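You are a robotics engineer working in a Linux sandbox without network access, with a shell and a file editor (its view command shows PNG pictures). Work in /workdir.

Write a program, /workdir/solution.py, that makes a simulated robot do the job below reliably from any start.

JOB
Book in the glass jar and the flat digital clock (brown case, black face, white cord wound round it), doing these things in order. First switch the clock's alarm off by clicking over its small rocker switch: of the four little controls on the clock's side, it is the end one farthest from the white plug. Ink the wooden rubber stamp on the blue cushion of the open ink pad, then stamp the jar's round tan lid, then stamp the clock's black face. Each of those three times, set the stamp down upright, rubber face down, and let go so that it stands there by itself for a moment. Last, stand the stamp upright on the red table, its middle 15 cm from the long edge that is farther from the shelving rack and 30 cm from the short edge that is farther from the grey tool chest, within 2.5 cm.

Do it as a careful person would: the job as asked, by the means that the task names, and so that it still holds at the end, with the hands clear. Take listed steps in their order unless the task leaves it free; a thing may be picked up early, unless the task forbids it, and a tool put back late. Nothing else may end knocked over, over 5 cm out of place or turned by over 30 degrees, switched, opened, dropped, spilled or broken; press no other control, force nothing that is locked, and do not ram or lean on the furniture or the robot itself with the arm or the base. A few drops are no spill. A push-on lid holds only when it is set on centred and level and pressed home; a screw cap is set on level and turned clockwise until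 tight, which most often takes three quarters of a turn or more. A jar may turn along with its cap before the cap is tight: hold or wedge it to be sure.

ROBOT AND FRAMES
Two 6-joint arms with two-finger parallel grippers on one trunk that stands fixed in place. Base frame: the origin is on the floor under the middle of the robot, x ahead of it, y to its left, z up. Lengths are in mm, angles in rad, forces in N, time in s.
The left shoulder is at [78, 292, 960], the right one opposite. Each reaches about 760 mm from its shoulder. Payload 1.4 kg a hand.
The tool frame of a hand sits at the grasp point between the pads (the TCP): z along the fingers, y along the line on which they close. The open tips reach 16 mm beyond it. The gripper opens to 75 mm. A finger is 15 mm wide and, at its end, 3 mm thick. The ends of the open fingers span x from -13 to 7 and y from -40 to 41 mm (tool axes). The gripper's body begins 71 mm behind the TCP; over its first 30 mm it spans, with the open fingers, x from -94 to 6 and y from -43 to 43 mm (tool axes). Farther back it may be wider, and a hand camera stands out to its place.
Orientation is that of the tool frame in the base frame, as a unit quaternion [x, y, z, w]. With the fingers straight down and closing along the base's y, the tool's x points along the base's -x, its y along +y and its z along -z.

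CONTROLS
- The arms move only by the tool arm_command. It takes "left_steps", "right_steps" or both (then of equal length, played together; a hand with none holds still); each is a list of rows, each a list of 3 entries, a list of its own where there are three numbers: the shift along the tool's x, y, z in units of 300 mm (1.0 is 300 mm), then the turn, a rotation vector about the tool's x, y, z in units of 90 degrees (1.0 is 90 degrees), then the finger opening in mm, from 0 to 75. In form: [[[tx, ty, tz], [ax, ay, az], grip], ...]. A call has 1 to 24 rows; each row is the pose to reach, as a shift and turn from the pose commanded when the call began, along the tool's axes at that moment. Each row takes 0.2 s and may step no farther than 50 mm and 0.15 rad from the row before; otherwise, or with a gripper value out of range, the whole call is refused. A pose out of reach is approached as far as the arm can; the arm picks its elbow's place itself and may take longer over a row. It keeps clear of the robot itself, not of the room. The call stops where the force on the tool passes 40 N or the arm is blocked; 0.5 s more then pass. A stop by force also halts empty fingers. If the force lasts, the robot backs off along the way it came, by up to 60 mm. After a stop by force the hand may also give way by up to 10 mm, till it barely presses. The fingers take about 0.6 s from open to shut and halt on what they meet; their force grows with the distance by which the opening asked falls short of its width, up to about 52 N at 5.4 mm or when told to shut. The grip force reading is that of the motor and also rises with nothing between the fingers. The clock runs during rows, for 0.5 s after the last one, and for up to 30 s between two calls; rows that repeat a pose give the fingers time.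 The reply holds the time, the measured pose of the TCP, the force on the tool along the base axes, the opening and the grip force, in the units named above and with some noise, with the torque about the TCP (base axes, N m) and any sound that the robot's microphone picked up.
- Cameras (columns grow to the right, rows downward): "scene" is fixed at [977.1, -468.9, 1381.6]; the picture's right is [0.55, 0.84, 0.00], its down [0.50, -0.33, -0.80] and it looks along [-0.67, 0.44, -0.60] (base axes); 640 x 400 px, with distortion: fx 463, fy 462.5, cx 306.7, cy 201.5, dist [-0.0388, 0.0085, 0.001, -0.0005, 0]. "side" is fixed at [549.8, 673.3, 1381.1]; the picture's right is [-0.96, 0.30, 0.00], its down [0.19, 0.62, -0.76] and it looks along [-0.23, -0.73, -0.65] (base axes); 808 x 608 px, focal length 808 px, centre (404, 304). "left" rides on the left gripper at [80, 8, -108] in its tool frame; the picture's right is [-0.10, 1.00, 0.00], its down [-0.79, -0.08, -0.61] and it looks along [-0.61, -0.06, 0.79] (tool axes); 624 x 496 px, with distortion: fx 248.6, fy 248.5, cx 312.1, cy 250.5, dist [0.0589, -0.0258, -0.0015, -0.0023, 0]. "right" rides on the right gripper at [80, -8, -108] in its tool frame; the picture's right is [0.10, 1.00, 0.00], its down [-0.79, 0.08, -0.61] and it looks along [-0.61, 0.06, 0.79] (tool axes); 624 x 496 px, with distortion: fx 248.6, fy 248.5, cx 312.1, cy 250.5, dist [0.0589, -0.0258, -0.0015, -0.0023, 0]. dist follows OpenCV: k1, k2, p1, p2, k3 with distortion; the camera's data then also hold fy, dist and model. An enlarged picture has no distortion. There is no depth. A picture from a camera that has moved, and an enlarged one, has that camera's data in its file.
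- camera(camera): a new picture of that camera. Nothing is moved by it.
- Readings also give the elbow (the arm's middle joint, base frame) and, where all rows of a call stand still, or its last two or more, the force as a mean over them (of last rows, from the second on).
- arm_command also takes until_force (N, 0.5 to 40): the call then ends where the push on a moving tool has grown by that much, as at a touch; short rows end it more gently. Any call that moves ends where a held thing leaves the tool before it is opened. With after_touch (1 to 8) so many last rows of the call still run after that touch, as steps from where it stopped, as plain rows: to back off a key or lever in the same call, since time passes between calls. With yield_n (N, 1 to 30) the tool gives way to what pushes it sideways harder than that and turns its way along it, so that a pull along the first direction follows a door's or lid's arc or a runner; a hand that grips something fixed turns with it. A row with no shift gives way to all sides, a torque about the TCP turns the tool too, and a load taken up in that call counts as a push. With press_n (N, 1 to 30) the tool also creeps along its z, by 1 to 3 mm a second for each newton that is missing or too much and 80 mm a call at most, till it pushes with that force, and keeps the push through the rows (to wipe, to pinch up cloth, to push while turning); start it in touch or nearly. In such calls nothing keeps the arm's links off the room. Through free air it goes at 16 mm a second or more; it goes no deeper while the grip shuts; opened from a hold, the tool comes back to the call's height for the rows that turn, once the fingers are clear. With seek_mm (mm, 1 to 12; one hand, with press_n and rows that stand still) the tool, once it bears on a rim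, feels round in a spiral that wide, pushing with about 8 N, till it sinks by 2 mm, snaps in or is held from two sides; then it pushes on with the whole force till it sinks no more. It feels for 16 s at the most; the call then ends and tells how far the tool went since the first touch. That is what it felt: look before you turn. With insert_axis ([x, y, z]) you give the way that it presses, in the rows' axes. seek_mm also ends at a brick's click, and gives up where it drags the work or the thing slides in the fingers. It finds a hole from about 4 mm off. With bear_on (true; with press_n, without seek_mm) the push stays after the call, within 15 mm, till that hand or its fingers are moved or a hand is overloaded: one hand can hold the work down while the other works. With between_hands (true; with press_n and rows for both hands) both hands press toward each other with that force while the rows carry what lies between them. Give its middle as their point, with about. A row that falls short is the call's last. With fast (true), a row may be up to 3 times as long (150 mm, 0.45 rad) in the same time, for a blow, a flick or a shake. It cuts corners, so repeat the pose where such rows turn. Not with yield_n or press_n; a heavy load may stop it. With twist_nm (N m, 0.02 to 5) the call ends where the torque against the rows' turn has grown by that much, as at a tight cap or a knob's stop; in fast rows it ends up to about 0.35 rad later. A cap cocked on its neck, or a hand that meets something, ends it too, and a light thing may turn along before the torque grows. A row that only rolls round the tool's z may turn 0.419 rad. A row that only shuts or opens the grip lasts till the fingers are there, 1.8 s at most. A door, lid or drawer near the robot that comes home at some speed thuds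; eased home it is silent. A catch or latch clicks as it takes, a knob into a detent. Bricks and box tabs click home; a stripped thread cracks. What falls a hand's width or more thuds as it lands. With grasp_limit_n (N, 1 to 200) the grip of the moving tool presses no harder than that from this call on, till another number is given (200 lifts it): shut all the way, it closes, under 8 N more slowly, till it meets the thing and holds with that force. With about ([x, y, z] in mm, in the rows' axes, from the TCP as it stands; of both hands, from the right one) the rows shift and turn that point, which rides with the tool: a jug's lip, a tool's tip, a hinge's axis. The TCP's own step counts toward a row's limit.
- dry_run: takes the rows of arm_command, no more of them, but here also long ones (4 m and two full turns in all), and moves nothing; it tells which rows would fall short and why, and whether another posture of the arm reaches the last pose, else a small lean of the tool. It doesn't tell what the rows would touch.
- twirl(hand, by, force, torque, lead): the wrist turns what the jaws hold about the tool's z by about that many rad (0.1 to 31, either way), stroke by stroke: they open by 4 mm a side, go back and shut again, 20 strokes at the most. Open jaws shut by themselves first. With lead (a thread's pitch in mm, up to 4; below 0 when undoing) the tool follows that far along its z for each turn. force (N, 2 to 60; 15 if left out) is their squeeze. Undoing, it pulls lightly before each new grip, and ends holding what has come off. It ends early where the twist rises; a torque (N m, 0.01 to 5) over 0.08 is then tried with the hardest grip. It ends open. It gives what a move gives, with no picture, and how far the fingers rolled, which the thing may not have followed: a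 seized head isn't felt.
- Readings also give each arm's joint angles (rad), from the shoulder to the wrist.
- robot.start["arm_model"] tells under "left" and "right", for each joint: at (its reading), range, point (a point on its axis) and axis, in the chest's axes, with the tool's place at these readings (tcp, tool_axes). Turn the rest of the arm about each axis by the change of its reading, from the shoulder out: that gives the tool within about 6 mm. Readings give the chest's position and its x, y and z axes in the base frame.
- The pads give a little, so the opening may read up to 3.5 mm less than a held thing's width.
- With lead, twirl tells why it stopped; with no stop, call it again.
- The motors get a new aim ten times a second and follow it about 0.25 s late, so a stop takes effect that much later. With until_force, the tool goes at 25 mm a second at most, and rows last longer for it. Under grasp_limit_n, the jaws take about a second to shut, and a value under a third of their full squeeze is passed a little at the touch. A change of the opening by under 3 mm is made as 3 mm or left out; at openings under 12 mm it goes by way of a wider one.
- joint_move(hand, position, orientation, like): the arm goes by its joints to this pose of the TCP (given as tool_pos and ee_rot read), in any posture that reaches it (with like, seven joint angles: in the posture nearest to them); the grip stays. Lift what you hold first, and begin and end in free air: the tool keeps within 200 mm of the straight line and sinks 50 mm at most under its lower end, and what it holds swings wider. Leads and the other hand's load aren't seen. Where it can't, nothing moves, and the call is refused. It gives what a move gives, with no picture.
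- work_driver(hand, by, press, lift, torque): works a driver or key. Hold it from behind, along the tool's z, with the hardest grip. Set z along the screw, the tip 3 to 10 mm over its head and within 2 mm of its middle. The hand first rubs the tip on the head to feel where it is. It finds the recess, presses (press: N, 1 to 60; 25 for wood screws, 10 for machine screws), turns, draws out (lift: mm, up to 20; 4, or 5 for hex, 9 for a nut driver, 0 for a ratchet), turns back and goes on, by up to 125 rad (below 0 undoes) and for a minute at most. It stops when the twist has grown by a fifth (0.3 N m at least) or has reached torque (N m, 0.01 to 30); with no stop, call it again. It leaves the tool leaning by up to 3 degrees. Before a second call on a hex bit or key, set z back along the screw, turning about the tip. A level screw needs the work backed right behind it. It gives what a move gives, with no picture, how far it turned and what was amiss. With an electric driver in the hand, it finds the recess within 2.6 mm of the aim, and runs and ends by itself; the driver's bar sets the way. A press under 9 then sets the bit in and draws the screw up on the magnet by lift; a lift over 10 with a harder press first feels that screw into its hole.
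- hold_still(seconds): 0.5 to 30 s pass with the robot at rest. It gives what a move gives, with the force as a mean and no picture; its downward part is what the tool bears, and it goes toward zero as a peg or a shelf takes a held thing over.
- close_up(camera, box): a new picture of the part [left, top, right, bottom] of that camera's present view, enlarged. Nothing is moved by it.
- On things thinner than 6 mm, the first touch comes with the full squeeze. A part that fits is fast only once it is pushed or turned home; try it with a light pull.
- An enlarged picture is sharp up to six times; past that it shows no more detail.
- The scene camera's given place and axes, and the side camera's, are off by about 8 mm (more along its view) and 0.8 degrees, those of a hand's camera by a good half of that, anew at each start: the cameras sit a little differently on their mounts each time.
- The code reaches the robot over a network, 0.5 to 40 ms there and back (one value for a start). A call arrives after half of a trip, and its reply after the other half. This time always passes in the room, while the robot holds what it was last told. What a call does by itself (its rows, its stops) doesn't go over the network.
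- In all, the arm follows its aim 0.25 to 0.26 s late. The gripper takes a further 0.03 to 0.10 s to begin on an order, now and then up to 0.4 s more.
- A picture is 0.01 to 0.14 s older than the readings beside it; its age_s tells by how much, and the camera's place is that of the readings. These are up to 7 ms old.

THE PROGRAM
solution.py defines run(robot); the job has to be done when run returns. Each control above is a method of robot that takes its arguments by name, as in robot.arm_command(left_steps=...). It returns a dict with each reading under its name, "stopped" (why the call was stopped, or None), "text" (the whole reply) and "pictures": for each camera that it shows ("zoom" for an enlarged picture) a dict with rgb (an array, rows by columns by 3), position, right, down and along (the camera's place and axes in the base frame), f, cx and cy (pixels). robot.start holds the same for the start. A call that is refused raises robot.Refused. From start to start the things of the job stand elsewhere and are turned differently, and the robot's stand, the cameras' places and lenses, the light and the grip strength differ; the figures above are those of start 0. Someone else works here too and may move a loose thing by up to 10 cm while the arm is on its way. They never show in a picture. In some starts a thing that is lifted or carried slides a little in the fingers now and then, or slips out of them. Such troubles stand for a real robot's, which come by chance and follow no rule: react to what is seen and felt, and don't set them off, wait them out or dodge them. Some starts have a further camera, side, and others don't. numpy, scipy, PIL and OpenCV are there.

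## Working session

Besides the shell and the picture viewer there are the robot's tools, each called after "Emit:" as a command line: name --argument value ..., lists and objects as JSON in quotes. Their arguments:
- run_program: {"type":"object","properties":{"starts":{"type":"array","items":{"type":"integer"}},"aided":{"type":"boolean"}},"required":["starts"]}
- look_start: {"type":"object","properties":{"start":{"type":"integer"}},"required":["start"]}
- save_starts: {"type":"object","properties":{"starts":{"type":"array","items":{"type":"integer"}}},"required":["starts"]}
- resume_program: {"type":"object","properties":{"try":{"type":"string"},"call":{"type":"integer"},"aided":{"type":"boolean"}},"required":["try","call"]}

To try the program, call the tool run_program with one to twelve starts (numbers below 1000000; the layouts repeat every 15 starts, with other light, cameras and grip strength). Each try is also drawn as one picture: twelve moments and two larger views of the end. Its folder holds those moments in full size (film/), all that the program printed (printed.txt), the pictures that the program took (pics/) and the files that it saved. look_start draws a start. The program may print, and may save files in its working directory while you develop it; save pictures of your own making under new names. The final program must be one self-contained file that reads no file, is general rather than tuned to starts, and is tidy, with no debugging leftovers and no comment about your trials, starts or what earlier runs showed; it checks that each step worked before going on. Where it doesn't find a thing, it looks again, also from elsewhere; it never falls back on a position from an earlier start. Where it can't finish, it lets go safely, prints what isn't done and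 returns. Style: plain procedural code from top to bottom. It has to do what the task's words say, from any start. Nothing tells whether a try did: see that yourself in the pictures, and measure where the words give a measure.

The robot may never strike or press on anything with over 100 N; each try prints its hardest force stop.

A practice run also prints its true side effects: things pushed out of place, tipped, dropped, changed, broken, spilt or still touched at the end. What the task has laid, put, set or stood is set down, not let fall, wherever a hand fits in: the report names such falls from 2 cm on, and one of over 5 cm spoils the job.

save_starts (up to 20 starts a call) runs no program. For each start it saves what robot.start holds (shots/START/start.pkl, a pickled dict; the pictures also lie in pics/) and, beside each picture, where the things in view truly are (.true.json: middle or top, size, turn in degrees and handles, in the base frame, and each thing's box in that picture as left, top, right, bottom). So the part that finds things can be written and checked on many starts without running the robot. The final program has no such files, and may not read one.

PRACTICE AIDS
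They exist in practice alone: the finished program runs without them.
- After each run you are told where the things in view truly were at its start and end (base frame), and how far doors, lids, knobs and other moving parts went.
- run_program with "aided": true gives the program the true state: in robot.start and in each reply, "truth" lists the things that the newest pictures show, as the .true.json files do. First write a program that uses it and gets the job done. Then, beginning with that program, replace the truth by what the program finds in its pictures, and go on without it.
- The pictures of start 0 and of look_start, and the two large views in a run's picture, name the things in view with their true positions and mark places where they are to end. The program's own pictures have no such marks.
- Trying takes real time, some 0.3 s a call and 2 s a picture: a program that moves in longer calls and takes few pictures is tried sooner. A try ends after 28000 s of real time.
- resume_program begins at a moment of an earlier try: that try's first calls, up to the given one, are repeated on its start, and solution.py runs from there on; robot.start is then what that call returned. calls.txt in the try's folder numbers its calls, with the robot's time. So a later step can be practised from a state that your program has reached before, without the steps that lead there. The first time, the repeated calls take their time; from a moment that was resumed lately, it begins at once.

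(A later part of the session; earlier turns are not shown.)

```bash
cd /workdir && cat src/4_job.py
```

```text
# Looking

def look(job, box=None):
    """A new view from the hand's camera, or an enlarged one of a box in it."""
    if box is None:
        view = make_view(job, job['robot'].camera(camera='left')['pictures']['left'])
    else:
        view = make_view(job, job['robot'].close_up(camera='left', box=box)['pictures']['zoom'])
    CALLS[0] += 1  # DBG
    job['n'] = view['n'] = job.get('n', 0) + 1  # DBG
    log('  look', view['n'], '#', CALLS[0])  # DBG
    TAPE.append(('view', view['n'], CALLS[0], {k: v for k, v in job['reply'].items() if k != 'pictures'}, {k: job[k] for k in ('gains', 'lens', 'twist', 'level', 'held')}, dict(job['places'])))  # DBG
    if holding(job):
        follow_held(job, view)
    return view


def holding(job):
    return job['held'] is not None and 20 < job['reply']['left_grip_width'] < 45


def follow_held(job, view):
    """Update how the stamp sits in the fingers, and hide it from the fits of other things."""
    last = view['tool'] @ job['held']
    found = fit(view, 'stamp', last, [3, 3, 3, .02, .02, .05])
    note('held', view, found)  # DBG
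    if found['share'] < .8:
        knob, axis = apply(last, KNOB), view['tool'][:3, 1]
        swung = [pose(knob, axis * angle) @ pose(-knob) @ last for angle in np.radians([0, -12, 12, -25, 25, -45, 45, -70, 70])]
        other = best_fit(view, 'stamp', swung, [6, 6, 6, .15, .15, .15])
        if other and other['share'] > found['share'] + .1 and np.linalg.norm(apply(other['pose'], KNOB) - knob) < 15:
            found = other
    if convincing(found, .1):
        job['held'] = inverse(view['tool']) @ found['pose']
    log('   in hand: knob', apply(job['held'], KNOB), 'axis', np.degrees(np.arctan2(job['held'][:2, 2], -job['held'][2, 2])), 'w', job['reply']['left_grip_width'], truth(job, 'rubber stamp'))  # DBG
    cover(view, view['tool'] @ job['held'], SHAPES['stamp'][0][1] + [BULK[-2][1]])


def righted(T):
    return T if lean_of(T) > .5 else pose(T[:3, 3], UP * yaw_of(T))


def search(job, view, kind):
    """The best fit of a thing anywhere in a picture. The stamp may also lie, or be on top of something."""
    if kind != 'stamp':
        return best_fit(view, kind, guesses_for(view, kind, job['level']), [30, 30, 6, .015, .015, .5])
    levels = job['level'] + np.array([5, 45, 90])
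    guesses = [T for z in levels for T in guesses_for(view, kind, z)] + [T for z in levels[:2] for T in lying_guesses(view, z)]
    return best_fit(view, kind, guesses, [30, 30, 12, .05, .05, .5])


def follow(job, view, kind):
    """Update a thing's place from a picture, or forget it if it is gone. Tells whether it still is about where it was."""
    last = job['places'][kind]
    found = fit(view, kind, last, [8, 8, 4, .012, .012, .08] if lean_of(last) < .5 else [8, 8, 4, .08, .08, .08])
    note('near', view, found)  # DBG
    if found['sought'] > 30 and not convincing(found, -.08):
        other = search(job, view, kind)
        turned_round = other and kind == 'clock' and other['pose'][:3, 0] @ last[:3, 0] < 0
        if other and not turned_round and distance(other['pose'], last) < 160 and merit(other) > 1.25 * merit(found):
            found = other
    if convincing(found, .1):
        job['places'][kind] = righted(found['pose'])
        if distance(found['pose'], last) >= 20: log('MOVED', kind, brief(last), brief(found['pose']))  # DBG
        return distance(found['pose'], last) < 20
    if found['sought'] > 30 and found['share'] < .3:
        log('LOST', kind)  # DBG
        del job['places'][kind]
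    return kind in job['places']


def go_to_lookout(job, number):
    place, tilt = LOOKOUTS[number]
    place = np.array(place, float)
    travel(job, hand_at(place, bearing(job, place), np.radians(tilt)))


def find(job, kind):
    """Make sure that a thing's place is known, looking from one lookout after another if it is not."""
    for number in 2 * list(range(len(LOOKOUTS))):
        if kind in job['places']:
            return
        rise(job)
        go_to_lookout(job, number)
        found = search(job, look(job), kind)
        if found:
            job['places'][kind] = righted(found['pose'])
            log('FOUND', kind, brief(found['pose']), truth(job, 'rubber stamp', 'lid', 'ink pad'))  # DBG
    if kind not in job['places']:
        raise RuntimeError('the %s is nowhere to be seen' % kind)


def survey(job):
    """Calibrate the hand and find all the things, from as many lookouts as it takes."""
    views = [make_view(job, job['reply']['pictures']['left'])]
    for number in range(len(LOOKOUTS)):
        go_to_lookout(job, number)
        views.append(look(job))
        if number == 0:
            continue
        calibrate_lens(job, views)
        for kinds, spread in ((THINGS[:-1], [30, 30, 25, .07, .07, .5]), (THINGS, [30, 30, 6, .015, .015, .5])):
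            for view in views:
                seat_view(job, view)
            sightings = [best_fit(view, kind, guesses_for(view, kind, job['level']), spread) for view in views for kind in kinds]
            if any(sightings):
                calibrate_hand(job, views, [s for s in sightings if s])
        log('survey', {k: brief(T) for k, T in job['places'].items()})  # DBG
        if len(job['places']) == len(THINGS):
            return
    for kind in THINGS:
        find(job, kind)


# The alarm

def press_pose(job, back, up=0.):
    """The shut hand before the rocker's raised half, rolled so that a fingertip's edge crosses the rocker's edge."""
    clock = job['places']['clock']
    hand = hand_at(apply(clock, PUSH), yaw_of(clock) - np.radians(85), np.radians(52), FINGERTIP)
    return backed(hand, back, up) @ pose(turn=UP * np.pi / 2)


def rocker_state(job, view):
    """'on' or 'off', by which half of the rocker stands out in an enlarged picture; None if that does not show."""
    pivot = job['places']['clock'] @ pose(PIVOT)
    x, y = np.clip(project(view, pivot[:3, 3])[0], 60, np.array(view['value'].shape[::-1]) - 60).astype(int).tolist()
    zoom = look(job, [x - 52, y - 41, x + 52, y + 41])
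    on, off = [max(fit(zoom, state, pivot @ pose((dx, 0, dz)), [2, 2, 2, .01, .01, .02], (24, 14, 7, 4, 3))['share']
                   for dx in (-4, 0, 4) for dz in (-3, 3)) for state in ('on', 'off')]
    log('ROCKER on/off', on, off, truth(job, 'alarm switch'))  # DBG
    if max(on, off) > .55 and abs(on - off) > .1:
        return 'on' if on > off else 'off'


def hold_clock(job, helper):
    """Bear down on the clock with the right hand, since the rocker takes more force than the clock's friction gives."""
    spot = apply(job['places']['clock'], HOLD)
    touch = hand_at(spot, bearing(helper, spot), np.radians(30), FINGERTIP)
    helper['grip'] = 0
    if move(helper, backed(touch, 70, 150)) and move(helper, backed(touch, 0, 35)) and lower(helper, touch, 7, 32):
        log('HOLD', apply(inverse(job['places']['clock']) @ hand_pose(helper), FINGERTIP) - HOLD, np.array(helper['reply']['right_wrist_force']))  # DBG
        bear(helper, -20 * UP)
    log('HOLD', apply(inverse(job['places']['clock']) @ hand_pose(helper), FINGERTIP) - HOLD, np.array(helper['reply']['right_wrist_force']))  # DBG


def press_rocker(job):
    """Set the fingertip on the rocker and push harder and harder, until it clicks or the fingertip strays."""
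    for back, within in ((25, 3), (8, 2), (3, 1.5)):
        if not (settle(job, press_pose(job, back), within) and follow(job, look(job), 'clock')):
            return False
    settle(job, press_pose(job, 0), 1, rounds=3)
    for force in range(2, 28, 2):
        if 'click' in job['reply']['text']:
            break
        if job['reply']['stopped'] or not follow(job, look(job), 'clock'):
            return False
        clock = job['places']['clock']
        stray = apply(inverse(clock) @ hand_pose(job), FINGERTIP) - PUSH
        log('  tip', force, stray, np.array(job['reply']['left_wrist_force']) @ clock[:3, :3], truth(job, 'alarm switch'))  # DBG
        if (abs(stray) > [5.5, 6, 7.5]).any():
            return False
        bear(job, force * clock[:3, :3] @ ([.09, -1, -.05] - np.clip(.04 * stray, -.15, .15) * [1, 0, 1]))
    return 'click' in job['reply']['text']


def switch_alarm_off(job, helper):
    clicked = False
    set_grip(job, 0)
    for _ in range(7):
        find(job, 'clock')
        if not travel(job, press_pose(job, 45, 55)):
            continue
        view = look(job)
        if not follow(job, view, 'clock'):
            continue
        state = rocker_state(job, view)
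        if state == 'off' or (clicked and state is None):
            return set_grip(job, OPEN)
        hold_clock(job, helper)
        clicked = press_rocker(job)
        ease(job)
        move(job, backed(hand_pose(job), 30, 5))
        park(helper)
    raise RuntimeError('the rocker does not click over')


# The stamp

def spot_on(job, kind):
    """Where the stamp is to stand on a thing, its long side along x; for 'aside', a free place on the table."""
    if kind != 'aside':
        return job['places'][kind] @ pose(SPOTS[kind])
    spots = apply(job['places']['table'], [(x, y, 0) for x in (200, 150, 250, 100) for y in (-200, -150, -250, -100)])
    return pose(spots[np.argmin(np.round(ground_under(job, spots, 60., ['stamp']) - job['level']))])


def landing(job, kind, yaw, held):
    """The hand's pose when the stamp, held like this, stands on its spot turned by yaw."""
    return spot_on(job, kind) @ pose(turn=UP * yaw) @ inverse(held)


def peek(hand):
    """A pose from which the camera sees past the carried stamp to where it is to go."""
    return backed(hand, 45 + 110 * max(0, np.pi - lean_of(hand) - .8), 55)


def strain(job, hand):
    """How far (rad, about squared) the hand is turned from its easiest posture at that place."""
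    return 3 - np.trace(hand_at(hand[:3, 3], bearing(job, hand[:3, 3]), .7)[:3, :3].T @ hand[:3, :3])


def ways_to_land(job, kind, held):
    """The yaws at which the stamp fits on its spot, each with how awkward it is for the hand."""
    spot, ways = spot_on(job, kind), []
    lane = spot_on(job, 'clock') if kind == 'jar' and 'clock' in job['places'] else None
    for yaw in (0, np.pi) if kind in ('pad', 'clock') else np.radians(np.arange(0, 360, 12)):
        cost = strain(job, spot @ pose(turn=UP * yaw) @ inverse(held))
        if lane is not None:    # it should also stand well for being carried on to the clock
            cost += np.sin(yaw_of(lane) - bearing(job, lane[:3, 3]) - yaw_of(spot) - yaw + bearing(job, spot[:3, 3])) ** 2
        ways.append((cost, yaw))
    return sorted(ways)[:10]


def feasible(job, hand, approach, margin, room):
    return headroom(job, hand, ['stamp']) > room and all(reach_margin(job, T) > margin for T in (backed(hand, 0, 20), approach, hand))


def plan_grasp(job, kind):
    """Heading, tilt and tool point of a grasp of the stamp's knob with which it can be stood on `kind`, or None."""
    stamp = job['places']['stamp']
    knob, upright = apply(stamp, KNOB), lean_of(stamp) < .5
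    grasps = [(bearing(job, knob) + swing, tilt, GRASP if upright else SHALLOW_GRASP) for swing in np.radians(np.arange(-90, 91, 10))
              for tilt in np.radians(np.arange(28, 73, 4) if upright else np.arange(-32, 73, 8))]
    takes = [hand_at(knob, *grasp) for grasp in grasps]
    plans = sorted((strain(job, take) + cost, k, yaw) for k, take in enumerate(takes)
                   for cost, yaw in ways_to_land(job, kind, inverse(take) @ stamp))
    for margin, room in ((.3, 15), (.1, 8), (.05, 3)):
        good = {}
        for _, k, yaw in plans:
            if k not in good:
                good[k] = feasible(job, takes[k], takes[k] @ pose(UP * -65), margin, room)
            give = landing(job, kind, yaw, inverse(takes[k]) @ stamp) if good[k] else None
            if good[k] and feasible(job, give, peek(give), margin, room):
                log('PLAN', kind, np.degrees([grasps[k][0] - bearing(job, knob), grasps[k][1], yaw, heading_of(give) - bearing(job, give[:3, 3])]), margin)  # DBG
                return grasps[k]


def plan_landing(job, kind):
    """The yaw at which the stamp, as it now sits in the fingers, can be stood on `kind`, or None."""
    for margin, room in ((.25, 12), (.03, 2)):
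        for _, yaw in ways_to_land(job, kind, job['held']):
            give = landing(job, kind, yaw, job['held'])
            if feasible(job, give, backed(give, 20, 25), margin, room):
                return yaw


def release(job):
    """Open the fingers and draw them back from the stamp."""
    job['held'] = None
    set_grip(job, OPEN)
    move(job, within_reach(job, hand_pose(job) @ pose(UP * -65)), 15)


def pick_up(job, kind):
    """Take the stamp by its knob, in a way that suits its next place."""
    def take(back):
        return hand_at(apply(job['places']['stamp'], KNOB), *grasp) @ pose(UP * -back)

    find(job, 'stamp')
    grasp = (plan_grasp(job, kind) if lean_of(job['places']['stamp']) < .5 else None) or plan_grasp(job, 'aside')
    if grasp is None:
        raise RuntimeError('the stamp cannot be taken where it is')
    if not (travel(job, take(65)) and follow(job, look(job), 'stamp')):
        return False
    for back, within in ((20, 3), (0, 1.5)):
        if not (settle(job, take(back), within) and follow(job, look(job), 'stamp')):
            release(job)
            return False
    if distance(hand_pose(job), take(0)) > 3:
        settle(job, take(0), 1.5)
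    set_grip(job, 0, grasp_limit_n=30)
    job['held'] = inverse(hand_pose(job)) @ job['places'].pop('stamp')
    if holding(job):
        move(job, backed(hand_pose(job), 0, 25), 10)
        look(job)
    return holding(job)


def off_spot(job, kind, stamp):
    return np.linalg.norm((stamp - spot_on(job, kind))[:2, 3])


def set_down(job, kind, yaw):
    """Stand the held stamp on its spot and let go of it; stops short if the stamp or the spot is not as expected."""
    def give(up=0.):
        return backed(landing(job, kind, yaw, job['held']), 0, up)

    def all_well():
        if not holding(job):
            return False
        view = look(job)
        return kind in ('table', 'aside') or follow(job, view, kind)

    if not (travel(job, within_reach(job, peek(give()))) and all_well() and travel(job, give(16)) and all_well()
            and settle(job, give(9), 2.5) and lower(job, give(), 2.5, 8) and all_well()
            and off_spot(job, kind, hand_pose(job) @ job['held']) < 9):
        log('NOT SET', kind, holding(job))  # DBG
        if holding(job):
            move(job, within_reach(job, backed(hand_pose(job), 0, 25)), 10)
        return False
    job['places']['stamp'] = righted(hand_pose(job) @ job['held'])
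    log('  release at', (inverse(spot_on(job, kind)) @ job['places']['stamp'])[:3, 3], truth(job, 'rubber stamp'))  # DBG
    release(job)
    job['reply'] = job['robot'].hold_still(seconds=2)
    CALLS[0] += 1  # DBG
    return True


def stands_on(job, kind):
    """Whether the stamp is seen to stand upright on its spot."""
    view = look(job)
    follow(job, view, 'stamp')
    if 'stamp' not in job['places']:
        return False
    stamp = job['places']['stamp']
    cover(view, stamp, SHAPES['stamp'][0][1] + [BULK[-2][1]])
    follow(job, view, kind)
    log('STOOD', kind, kind in job['places'] and (inverse(spot_on(job, kind)) @ stamp)[:3, 3], truth(job, 'rubber stamp', dict(pad='ink pad', jar='lid', clock='digital clock').get(kind)))  # DBG
    return kind in job['places'] and lean_of(stamp) < .5 and off_spot(job, kind, stamp) < 14


def put_away(job):
    """Lower the held stamp onto a free place of the table, upright if it can be, and let go."""
    yaw = plan_landing(job, 'aside')
    if (yaw is not None and set_down(job, 'aside', yaw)) or not holding(job):
        return
    corners = apply(hand_pose(job) @ job['held'], np.vstack([SOLE, BALL]))
    down = pose(spot_on(job, 'aside')[:3, 3] - np.r_[corners[:, :2].mean(0), corners[:, 2].min()]) @ hand_pose(job)
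    if travel(job, backed(down, 0, 15)):
        lower(job, down, 2.5, 8)
    release(job)


def stand_stamp_on(job, kind):
    for _ in range(12):
        log('TRY', kind, job['reply']['time'])  # DBG
        if job['held'] is not None and not holding(job):
            log('DROPPED', truth(job, 'rubber stamp'))  # DBG
            release(job)
        find(job, kind)
        if not (holding(job) or pick_up(job, kind)):
            continue
        yaw = plan_landing(job, kind)
        if yaw is None:
            log('ASIDE')  # DBG
            put_away(job)
        elif set_down(job, kind, yaw) and stands_on(job, kind):
            return
    raise RuntimeError('the stamp does not come to stand on the ' + kind)


def run(robot):
    start = robot.start
    job = dict(robot=robot, side='left', reply=start, model=start['arm_model']['left'], chest=pose(start['chest position']),
               gains=grey_gains(start['pictures']['left']['rgb']), lens=LENS, twist=np.eye(4), level=760.,
               places={}, held=None, grip=OPEN, aim=None)
    helper = dict(job, side='right', model=start['arm_model']['right'])
    left_to_do = ['switch the alarm off', 'ink the stamp', "stamp the jar's lid", "stamp the clock's face", 'stand the stamp on the table']
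    try:
        park(helper)
        survey(job)
        switch_alarm_off(job, helper)
        left_to_do.pop(0)
        for kind in ('pad', 'jar', 'clock', 'table'):
            stand_stamp_on(job, kind)
            left_to_do.pop(0)
        go_to_lookout(job, 2)
        look(job)  # DBG
        print('Done.')
    except (RuntimeError, robot.Refused) as trouble:
        log(traceback.format_exc())  # DBG
        print('Stopped: %s. Not done: %s.' % (trouble, '; '.join(left_to_do)))
    except Exception:  # DBG
        log(traceback.format_exc()); print(traceback.format_exc()[-600:])  # DBG
    finally:  # DBG
        pickle.dump(TAPE, open('tape.pkl', 'wb'))  # DBG
```

Emit:
run_program --starts '[0,5,7]' --aided true

```text
start 0: the program ran to its end; ended at 181 s after 170 calls; force stops 0; side effects: none; picture: runs/014_start0/film.png
truly, at the start (base frame, mm): alarm switch middle [469.0, -100.0, 786.0], turned to 12.0 degrees (shut -12.0, open 12.0); rubber stamp middle [495.0, 142.0, 799.0], turned -135.0 degrees; ink pad top [367.0, 229.0, 774.0], turned -163.0 degrees; lid middle [608.0, 170.0, 837.0], turned -135.0 degrees; digital clock middle [586.0, -161.0, 785.0], turned -135.0 degrees; red table top [1115.0, 386.0, 760.0], turned -135.0 degrees; ink pad middle [377.0, 194.0, 768.0], turned -163.0 degrees; frosted glass jar middle [608.0, 170.0, 797.0], turned -135.0 degrees; minute button middle [513.0, -58.0, 786.0], slid to -0.0 (shut 0.0, open 2.0); hour button middle [537.0, -34.0, 786.0], slid to -0.0 (shut 0.0, open 2.0); alarm set button middle [493.0, -78.0, 786.0], slid to -0.0 (shut 0.0, open 2.0); clock plug middle [544.0, -62.0, 814.0], turned -42.0 degrees; number 6 strip outlet middle [616.0, 7.0, 789.0],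 slid to -0.0 (shut 0.0, open 0.0)
truly, at the end (base frame, mm): alarm switch middle [470.0, -100.0, 786.0], turned to -12.0 degrees (shut -12.0, open 12.0); rubber stamp middle [530.0, 249.0, 799.0], turned -100.0 degrees; ink pad top [367.0, 229.0, 774.0], turned -163.0 degrees; lid middle [608.0, 170.0, 837.0], turned -135.0 degrees; digital clock middle [586.0, -161.0, 785.0], turned -135.0 degrees; red table top [1115.0, 386.0, 760.0], turned -135.0 degrees; ink pad middle [377.0, 194.0, 768.0], turned -163.0 degrees; frosted glass jar middle [608.0, 170.0, 797.0], turned -135.0 degrees; hour button middle [537.0, -35.0, 786.0], slid to -0.0 (shut 0.0, open 2.0); minute button middle [513.0, -59.0, 786.0], slid to -0.0 (shut 0.0, open 2.0); alarm set button middle [493.0, -78.0, 786.0], slid to -0.0 (shut 0.0, open 2.0); clock plug middle [544.0, -62.0, 814.0], turned -42.0 degrees; number 6 strip outlet middle [616.0, 7.0, 789.0], slid to -0.0 (shut 0.0, open 0.0)
truly, parts that move: alarm switch turns from -12 (shut) to 12 (open) degrees: 12 at the start, -12 to 12 on the way, -12 at the end; minute button slides from 0 (shut) to 2 (open) mm: -0 at the start, -0 to -0 on the way, -0 at the end; hour button slides from 0 (shut) to 2 (open) mm: -0 at the start, -0 to -0 on the way, -0 at the end; alarm set button slides from 0 (shut) to 2 (open) mm: -0 at the start, -0 to -0 on the way, -0 at the end; number 6 strip outlet slides from 0 (shut) to 0 (open) mm: -0 at the start, -0 to -0 on the way, -0 at the end; number 5 strip outlet slides from 0 (shut) to 0 (open) mm: -0 at the start, -0 to -0 on the way, -0 at the end; number 3 strip outlet slides from 0 (shut) to 0 (open) mm: -0 at the start, -0 to -0 on the way, -0 at the end; number 4 strip outlet slides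 from 0 (shut) to 0 (open) mm: -0 at the start, -0 to -0 on the way, -0 at the end
Done.

start 5: the program ran to its end; ended at 588 s after 610 calls; force stops 0; side effects: none; picture: runs/014_start5/film.png
truly, at the start (base frame, mm): alarm switch middle [505.0, -65.0, 786.0], turned to 12.0 degrees (shut -12.0, open 12.0); rubber stamp middle [530.0, 177.0, 799.0], turned -135.0 degrees; ink pad top [411.0, 63.0, 774.0], turned -15.0 degrees; lid middle [643.0, 205.0, 837.0], turned -135.0 degrees; digital clock middle [621.0, -126.0, 785.0], turned -135.0 degrees; red table top [1150.0, 421.0, 760.0], turned -135.0 degrees; ink pad middle [420.0, 97.0, 768.0], turned -15.0 degrees; alarm set button middle [528.0, -43.0, 786.0], slid to -0.0 (shut 0.0, open 2.0); minute button middle [548.0, -23.0, 786.0], slid to -0.0 (shut 0.0, open 2.0); hour button middle [572.0, 1.0, 786.0], slid to -0.0 (shut 0.0, open 2.0); clock plug middle [579.0, -27.0, 814.0], turned -42.0 degrees; frosted glass jar middle [643.0, 205.0, 797.0], turned -135.0 degrees; number 6 strip outlet middle [652.0, 42.0, 789.0], slid to -0.0 (shut 0.0, open 0.0)
truly, at the end (base frame, mm): alarm switch middle [505.0, -65.0, 786.0], turned to -12.0 degrees (shut -12.0, open 12.0); rubber stamp middle [571.0, 293.0, 799.0], turned -98.0 degrees; ink pad top [411.0, 63.0, 774.0], turned -15.0 degrees; lid middle [643.0, 205.0, 837.0], turned -135.0 degrees; digital clock middle [621.0, -126.0, 785.0], turned -135.0 degrees; red table top [1150.0, 421.0, 760.0], turned -135.0 degrees; frosted glass jar middle [643.0, 205.0, 797.0], turned -135.0 degrees; ink pad middle [420.0, 97.0, 768.0], turned -15.0 degrees; number 4 strip outlet middle [737.0, 157.0, 789.0], slid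 to -0.0 (shut 0.0, open 0.0); number 5 strip outlet middle [694.0, 99.0, 789.0], slid to -0.0 (shut 0.0, open 0.0); power strip switch middle [779.0, 165.0, 800.0], turned to -12.0 degrees (shut -12.0, open 12.0); number 6 strip outlet middle [652.0, 42.0, 789.0], slid to -0.0 (shut 0.0, open 0.0); power strip middle [719.0, 84.0, 779.0], turned -127.0 degrees; hour button middle [572.0, 1.0, 786.0], slid to -0.0 (shut 0.0, open 2.0); number 1 strip outlet middle [784.0, 122.0, 789.0], slid to -0.0 (shut 0.0, open 0.0); number 2 strip outlet middle [741.0, 65.0, 789.0], slid to -0.0 (shut 0.0, open 0.0)
truly, parts that move: alarm switch turns from -12 (shut) to 12 (open) degrees: 12 at the start, -12 to 12 on the way, -12 at the end; alarm set button slides from 0 (shut) to 2 (open) mm: -0 at the start, -0 to -0 on the way, -0 at the end; minute button slides from 0 (shut) to 2 (open) mm: -0 at the start, -0 to -0 on the way, -0 at the end; hour button slides from 0 (shut) to 2 (open) mm: -0 at the start, -0 to -0 on the way, -0 at the end; number 6 strip outlet slides from 0 (shut) to 0 (open) mm: -0 at the start, -0 to -0 on the way, -0 at the end; number 5 strip outlet slides from 0 (shut) to 0 (open) mm: -0 at the start, -0 to -0 on the way, -0 at the end; number 3 strip outlet slides from 0 (shut) to 0 (open) mm: -0 at the start, -0 to -0 on the way, -0 at the end; flash rate dial turns from 0 (shut) to 270 (open) degrees: 0 at the start, 0 to 0 on the way, 0 at the end
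Stopped: the stamp does not come to stand on the table. Not done: stand the stamp on the table.

start 7: the program ran to its end; ended at 356 s after 341 calls; force stops 0; side effects: none; picture: runs/014_start7/film.png
truly, at the start (base frame, mm): alarm switch middle [505.0, -65.0, 786.0], turned to 12.0 degrees (shut -12.0, open 12.0); rubber stamp middle [530.0, 177.0, 799.0], turned -135.0 degrees; ink pad top [485.0, 90.0, 774.0], turned 122.0 degrees; lid middle [643.0, 205.0, 837.0], turned -135.0 degrees; digital clock middle [621.0, -126.0, 785.0], turned -135.0 degrees; red table top [1150.0, 421.0, 760.0], turned -135.0 degrees; ink pad middle [454.0, 71.0, 768.0], turned 122.0 degrees; frosted glass jar middle [643.0, 205.0, 797.0], turned -135.0 degrees; alarm set button middle [528.0, -43.0, 786.0], slid to -0.0 (shut 0.0, open 2.0); clock plug middle [579.0, -26.0, 814.0], turned -42.0 degrees; number 6 strip outlet middle [652.0, 42.0, 789.0], slid to -0.0 (shut 0.0, open 0.0)
truly, at the end (base frame, mm): alarm switch middle [506.0, -66.0, 786.0], turned to -12.0 degrees (shut -12.0, open 12.0); rubber stamp middle [568.0, 289.0, 799.0], turned 81.0 degrees; ink pad top [485.0, 90.0, 774.0], turned 122.0 degrees; lid middle [643.0, 205.0, 837.0], turned -135.0 degrees; digital clock middle [622.0, -126.0, 785.0], turned -135.0 degrees; red table top [1150.0, 421.0, 760.0], turned -135.0 degrees; ink pad middle [454.0, 71.0, 768.0], turned 122.0 degrees; alarm set button middle [529.0, -44.0, 786.0], slid to -0.0 (shut 0.0, open 2.0); minute button middle [549.0, -24.0, 786.0], slid to -0.0 (shut 0.0, open 2.0); hour button middle [573.0, 0.0, 786.0], slid to -0.0 (shut 0.0, open 2.0); clock plug middle [579.0, -28.0, 814.0],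 turned -42.0 degrees; frosted glass jar middle [643.0, 205.0, 797.0], turned -135.0 degrees
truly, parts that move: alarm switch turns from -12 (shut) to 12 (open) degrees: 12 at the start, -12 to 12 on the way, -12 at the end; alarm set button slides from 0 (shut) to 2 (open) mm: -0 at the start, -0 to -0 on the way, -0 at the end; number 6 strip outlet slides from 0 (shut) to 0 (open) mm: -0 at the start, -0 to -0 on the way, -0 at the end; number 5 strip outlet slides from 0 (shut) to 0 (open) mm: -0 at the start, -0 to -0 on the way, -0 at the end; number 3 strip outlet slides from 0 (shut) to 0 (open) mm: -0 at the start, -0 to -0 on the way, -0 at the end; number 2 strip outlet slides from 0 (shut) to 0 (open) mm: -0 at the start, -0 to -0 on the way, -0 at the end; minute button slides from 0 (shut) to 2 (open) mm: -0 at the start, -0 to -0 on the way, -0 at the end; hour button slides from 0 (shut) to 2 (open) mm: -0 at the start, -0 to -0 on the way, -0 at the end
Done.
```

```bash
cd /workdir; for s in 0 5 7; do echo == $s; grep -E "TRY|PLAN|STOOD|NOT|MOVED|LOST|FOUND|DROPPED|ASIDE|ROCKER|!!|release at|lowered" runs/014_start$s/log.txt | cut -c1-210 | head -70; done
```

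```text
== 0
ROCKER on/off 0.83 0.48 [('alarm swi', [469.0, -100.0, 786.0], None, None, 12.0)]
  lowered [37.9 33.3 28.  20.9 12.6  5.1 -0.8 -4.6 -5.1 -5.6] [4.5 0.8 9.4]
   !! ['heard: click'] None
ROCKER on/off 0.52 0.65 [('alarm swi', [470.0, -100.0, 786.0], None, None, -12.0)]
TRY pad 59.7
PLAN pad [ 20.   40.    0.  -15.5] 0.3
  lowered [ 7.5  5.3  5.   4.   1.8 -1.1 -1.5 -1.8 -1.7] [ 3.8 -1.8  4. ]
  release at [ 6.3 -5.9 -1.8] [('rubber st', [370.0, 227.0, 813.0], -163.0, 0, None)]
STOOD pad [ 5.6 -5.  -2.1] [('rubber st', [371.0, 227.0, 813.0], -163.0, 0, None), ('ink pad', [367.0, 229.0, 774.0], -163.0, None, None), ('ink pad', [377.0, 194.0, 768.0], -163.0, 0, None)]
TRY jar 94.8
PLAN jar [-20.  40.  60.  24.] 0.3
  lowered [8.1 8.  7.3 4.3 2.  0.1 0.3 0.1 0.4] [ 5.4 -2.3  1.9]
  release at [ 6.8 -1.5 -0.2] [('rubber st', [615.0, 168.0, 889.0], -134.0, 1, None)]
STOOD jar [ 7.5 -1.6 -1. ] [('rubber st', [616.0, 168.0, 889.0], -133.0, 0, None), ('lid', [608.0, 170.0, 837.0], -135.0, 0, None)]
TRY clock 123.6
PLAN clock [-10.   44.    0.   17.2] 0.3
  lowered [ 9.5  3.1 -2.6 -2.4 -2.7 -1.9] [-11.    8.5  -1.4]
  release at [-0.7 -2.2  3.4] [('rubber st', [537.0, -129.0, 848.0], -136.0, 3, None)]
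STOOD clock [ 1.  -1.8  0.1] [('rubber st', [536.0, -126.0, 845.0], -138.0, 0, None), ('digital c', [586.0, -161.0, 785.0], -135.0, 0, None)]
TRY table 151.6
PLAN table [ 0.  44.  36.   1.5] 0.3
  lowered [7.8 7.9 8.6 6.5] [0.2 0.5 1.1]
  release at [ 0.9 -2.4  6.6] [('rubber st', [527.0, 251.0, 803.0], -100.0, 0, None)]
STOOD table [ 1.4 -6.9  2.7] [('rubber st', [530.0, 249.0, 799.0], -100.0, 0, None)]
== 5
ROCKER on/off 0.75 0.47 [('alarm swi', [505.0, -65.0, 786.0], None, None, 12.0)]
  lowered [30.1 17.8 12.4 13.7  8.6  5.6 -4.3 -5.7 -6.2 -6.9] [3.9 0.3 6.4]
   !! ['heard: click'] None
   !! ["right hand out of reach, approached as far as the arm can: row 5 (row 5: the arm can't take that pose from this posture; short by 6.0 mm and 0.0 rad)"] None
ROCKER on/off 0.55 0.89 [('alarm swi', [505.0, -65.0, 786.0], None, None, -12.0)]
TRY pad 54.5
PLAN pad [ 20.   40.    0.  -20.8] 0.3
  lowered [ 8.1  7.4  6.6  5.7  4.   0.8 -1.4 -2.1 -2.6 -2.8] [ 0.9 -0.8  3.4]
NOT SET pad True
TRY pad 86.2
  lowered [10.   9.3  7.6  6.2  3.8  1.6 -0.6 -2.  -2.4 -2.5 -2.1] [ 2.8 -1.3  3.9]
  release at [ 7.3 -4.4 -1.6] [('rubber st', [413.0, 61.0, 814.0], 164.0, 1, None)]
STOOD pad [ 5.5 -3.  -1.6] [('rubber st', [413.0, 61.0, 813.0], 164.0, 0, None), ('ink pad', [411.0, 63.0, 774.0], -15.0, None, None), ('ink pad', [420.0, 97.0, 768.0], -15.0, 0, None)]
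TRY jar 104.2
PLAN jar [-20.   40.   60.   23.8] 0.3
  lowered [ 7.1  7.   3.4 -0.9 -1.3 -1.6 -1.9] [12.2 -3.3  3.8]
  release at [ 5.1  2.  -2.3] [('rubber st', [646.0, 207.0, 889.0], -128.0, 1, None)]
STOOD jar [ 4.7  2.3 -2. ] [('rubber st', [647.0, 207.0, 889.0], -127.0, 0, None), ('lid', [643.0, 205.0, 837.0], -135.0, 0, None)]
TRY clock 133.3
PLAN clock [-10.   44.    0.   11.5] 0.3
  lowered [7.8 3.4 2.5 2.2 1.9] [ 4.9 -3.5  2. ]
  release at [-0.1 -5.2  1.7] [('rubber st', [573.0, -94.0, 846.0], -136.0, 0, None)]
STOOD clock [ 0.4 -6.8  0.3] [('rubber st', [574.0, -94.0, 845.0], -136.0, 0, None), ('digital c', [621.0, -126.0, 785.0], -135.0, 0, None)]
TRY table 165.8
PLAN table [ 0.  48.  36.   0.3] 0.3
  lowered [ 9.9  8.2  5.8  2.8  0.  -0.3  0.   0. ] [0.4 0.7 2.8]
  release at [ 4.1 -3.   0.3] [('rubber st', [566.0, 293.0, 799.0], -99.0, 1, None)]
LOST table
STOOD table False [('rubber st', [567.0, 293.0, 799.0], -99.0, 0, None)]
TRY table 195.2
FOUND table (239.3 191.7 759.2 yaw 44.6 lean 0.2) [('rubber st', [567.0, 293.0, 799.0], -99.0, 0, None), ('ink pad', [411.0, 63.0, 774.0], -15.0, None, None), ('lid', [643.0, 205.0, 837.0], -135.0, 0, None), ('
PLAN table [ 0.  40.  36.  -0.2] 0.3
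  lowered [7.8 7.7 4.4 5.7 4.3 1.3 0.4 0.5 0.4] [0.3 0.1 3.4]
  release at [ 4.5 -3.9  0.3] [('rubber st', [564.0, 296.0, 800.0], -100.0, 2, None)]
LOST table
STOOD table False [('rubber st', [565.0, 296.0, 799.0], -100.0, 0, None)]
TRY table 230.7
FOUND table (239.9 191.1 758.9 yaw 44.5 lean 0.2) [('rubber st', [565.0, 296.0, 799.0], -100.0, 0, None), ('ink pad', [411.0, 63.0, 774.0], -15.0, None, None), ('lid', [643.0, 205.0, 837.0], -135.0, 0, None), (
PLAN table [ 0.  40.  36.   0.1] 0.3
  lowered [8.3 6.1 5.3 4.2 2.4 1.4 0.4 0.3 0.1] [ 2.1 -0.3  3.2]
  release at [ 4.1 -4.8  0.5] [('rubber st', [565.0, 295.0, 799.0], -100.0, 1, None)]
LOST table
STOOD table False [('rubber st', [565.0, 294.0, 799.0], -100.0, 0, None)]
TRY table 266.3
FOUND table (239.8 191.8 759.2 yaw 44.6 lean 0.2) [('rubber st', [565.0, 294.0, 799.0], -100.0, 0, None), ('ink pad', [411.0, 63.0, 774.0], -15.0, None, None), ('lid', [643.0, 205.0, 837.0], -135.0, 0, None), (
PLAN table [ 0.  40.  36.   0.3] 0.3
  lowered [ 9.3  9.8 10.1  4.3  3.8  1.9  0.2 -0.  -0.1 -0.1] [1.2 0.2 2.9]
  release at [ 4.5 -3.6  0.2] [('rubber st', [564.0, 296.0, 799.0], -100.0, 1, None)]
LOST table
STOOD table False [('rubber st', [565.0, 296.0, 799.0], -100.0, 0, None)]
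TRY table 302.7
FOUND table (239.9 191.5 759.2 yaw 44.7 lean 0.1) [('rubber st', [565.0, 296.0, 799.0], -100.0, 0, None), ('ink pad', [411.0, 63.0, 774.0], -15.0, None, None), ('lid', [643.0, 205.0, 837.0], -135.0, 0, None), (
PLAN table [ 0.  40.  36.   0.5] 0.3
  lowered [10.4 11.2  7.6  8.   5.6  3.9  0.4 -0.2 -0.2 -0.2] [1.7 0.2 3.4]
  release at [ 4.  -4.1  0.2] [('rubber st', [563.0, 297.0, 799.0], -100.0, 2, None)]
LOST table
STOOD table False [('rubber st', [564.0, 297.0, 799.0], -100.0, 0, None)]
TRY table 338.4
FOUND table (239.8 191.2 758.9 yaw 44.6 lean 0.2) [('rubber st', [564.0, 297.0, 799.0], -100.0, 0, None), ('ink pad', [411.0, 63.0, 774.0], -15.0, None, None), ('lid', [643.0, 205.0, 837.0], -135.0, 0, None), (
PLAN table [ 0.  40.  36.  -0.4] 0.3
  lowered [8.9 7.6 5.4 4.9 3.3 0.9 0.9 0.8 0.4] [-2.2 -1.3  4.6]
  release at [ 3.7 -4.5  0.8] [('rubber st', [564.0, 295.0, 800.0], -100.0, 2, None)]
LOST table
STOOD table False [('rubber st', [565.0, 295.0, 799.0], -100.0, 0, None)]
TRY table 372.3
FOUND table (239.5 191.6 758.9 yaw 44.5 lean 0.2) [('rubber st', [565.0, 295.0, 799.0], -100.0, 0, None), ('ink pad', [411.0, 63.0, 774.0], -15.0, None, None), ('lid', [643.0, 205.0, 837.0], -135.0, 0, None), (
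PLAN table [ 0.  40.  36.   0.6] 0.3
  lowered [9.1 7.8 6.7 7.  0.5 0.4 0.2 0.1] [0.3 0.3 2.2]
  release at [ 2.6 -2.6  0. ] [('rubber st', [561.0, 296.0, 799.0], -100.0, 1, None)]
LOST table
== 7
ROCKER on/off 0.7 0.4 [('alarm swi', [505.0, -65.0, 786.0], None, None, 12.0)]
  lowered [ 40.6  29.2  22.1  15.1   9.8   2.3  -3.3  -9.1 -16.3 -19.8 -20.4 -21. ] [5.2 2.2 5.2]
   !! ['heard: click'] None
ROCKER on/off 0.51 0.79 [('alarm swi', [506.0, -66.0, 786.0], None, None, -12.0)]
TRY pad 61.9
PLAN pad [ 40.   40.  180.  -49.6] 0.3
  lowered [ 6.7  6.7  6.3  4.5  4.1  2.7  2.3  1.2 -1.5 -1.5 -1.6 -1.8] [ 2.6 -1.1  4.5]
  release at [-6.4 -1.2 -2.7] [('rubber st', [489.0, 91.0, 813.0], 121.0, 1, None)]
STOOD pad [-4.1 -2.  -1.9] [('rubber st', [489.0, 91.0, 813.0], 121.0, 0, None), ('ink pad', [485.0, 90.0, 774.0], 122.0, None, None), ('ink pad', [454.0, 71.0, 768.0], 122.0, 0, None)]
TRY jar 103.1
PLAN jar [ 20.   40.  288.  -14.9] 0.3
  lowered [10.7  7.7  7.8  1.1  1.1  0.3  0.5] [ 7.7 -1.1  3.7]
  release at [ 7.9 -1.3 -1.1] [('rubber st', [651.0, 204.0, 889.0], 100.0, 0, None)]
STOOD jar [ 7.1 -0.7 -1.3] [('rubber st', [651.0, 204.0, 889.0], 100.0, 0, None), ('lid', [643.0, 205.0, 837.0], -135.0, 0, None)]
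TRY clock 132.2
PLAN clock [ 10.   44.  180.  -13.3] 0.3
  lowered [11.6  8.2  5.5  5.4  1.9  1.   1.3  0.5] [-0.5  1.5 -1.1]
LOST clock
NOT SET clock True
TRY clock 160.9
FOUND clock (615.5 -132.2 764.1 yaw 43.5 lean 0.2) [('rubber st', [390.0, 260.0, 971.0], 92.0, 23, None), ('ink pad', [485.0, 90.0, 774.0], 122.0, None, None), ('lid', [643.0, 205.0, 837.0], -135.0, 0, None), (
LOST clock
NOT SET clock True
TRY clock 175.8
FOUND clock (616.7 -131.0 764.4 yaw 43.7 lean 0.1) [('rubber st', [389.0, 261.0, 970.0], 92.0, 23, None), ('ink pad', [485.0, 90.0, 774.0], 122.0, None, None), ('lid', [643.0, 205.0, 837.0], -135.0, 0, None), (
LOST clock
NOT SET clock True
TRY clock 189.9
FOUND clock (616.0 -131.3 764.0 yaw 43.5 lean 0.3) [('rubber st', [390.0, 261.0, 971.0], 92.0, 23, None), ('ink pad', [485.0, 90.0, 774.0], 122.0, None, None), ('lid', [643.0, 205.0, 837.0], -135.0, 0, None), (
LOST clock
NOT SET clock True
TRY clock 203.9
FOUND clock (616.1 -130.9 764.5 yaw 43.6 lean 0.3) [('rubber st', [389.0, 260.0, 971.0], 92.0, 23, None), ('ink pad', [485.0, 90.0, 774.0], 122.0, None, None), ('lid', [643.0, 205.0, 837.0], -135.0, 0, None), (
LOST clock
NOT SET clock True
TRY clock 217.9
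FOUND clock (618.9 -138.3 767.6 yaw 43.4 lean 0.1) [('rubber st', [423.0, 86.0, 972.0], 67.0, 29, None), ('ink pad', [485.0, 90.0, 774.0], 122.0, None, None), ('lid', [643.0, 205.0, 837.0], -135.0, 0, None), ('
ASIDE
  lowered [8.2 7.6 6.3 3.5 3.  3.2 3.3] [ 1.1 -0.2  5.2]
  release at [ 7.1 -0.6  3.1] [('rubber st', [466.0, 251.0, 800.0], 85.0, 3, None)]
TRY clock 235.8
PLAN clock [  0.   44.  180.   -9.2] 0.3
  lowered [ 8.5  4.6  4.7  1.8 -0.4 -0.2 -0.3 -0.4] [ 6.7 -5.6  2. ]
  release at [ 0.3 -5.2  0.1] [('rubber st', [571.0, -93.0, 846.0], 45.0, 0, None)]
STOOD clock [-0.8 -4.7 -0.5] [('rubber st', [571.0, -93.0, 845.0], 45.0, 0, None), ('digital c', [622.0, -126.0, 785.0], -135.0, 0, None)]
TRY table 264.1
PLAN table [  0.   44.  216.    0.9] 0.3
  lowered [7.3 5.6 3.9 3.5 3.2 2.9] [0.  0.4 2. ]
  release at [ 4.2 -4.2  2.9] [('rubber st', [572.0, 288.0, 799.0], 80.0, 1, None)]
LOST table
STOOD table False [('rubber st', [573.0, 287.0, 799.0], 80.0, 0, None)]
TRY table 290.9
FOUND table (240.7 187.2 766.0 yaw 43.5 lean 0.3) [('rubber st', [573.0, 287.0, 799.0], 80.0, 0, None), ('ink pad', [485.0, 90.0, 774.0], 122.0, None, None), ('lid', [643.0, 205.0, 837.0], -135.0, 0, None), ('i
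PLAN table [  0.   40.  216.    0.8] 0.3
  lowered [7.8 7.6 5.1 3.4 3.3 3.2 3.4] [ 4.1 -1.3  2.5]
  release at [ 4.9 -4.4  3.3] [('rubber st', [569.0, 289.0, 799.0], 81.0, 1, None)]
LOST table
STOOD table False [('rubber st', [570.0, 288.0, 799.0], 81.0, 0, None)]
TRY table 322.8
FOUND table (240.4 187.3 766.0 yaw 43.5 lean 0.4) [('rubber st', [570.0, 288.0, 799.0], 81.0, 0, None), ('ink pad', [485.0, 90.0, 774.0], 122.0, None, None), ('lid', [643.0, 205.0, 837.0], -135.0, 0, None), ('i
PLAN table [  0.   40.  216.   -0.3] 0.3
  lowered [8.6 6.9 4.7 2.9 3.1 3.5] [0.7 1.4 2.5]
  release at [ 3.6 -4.3  3.2] [('rubber st', [568.0, 289.0, 799.0], 81.0, 1, None)]
STOOD table [ 4.7 -4.6  2.9] [('rubber st', [568.0, 289.0, 799.0], 81.0, 0, None)]
```

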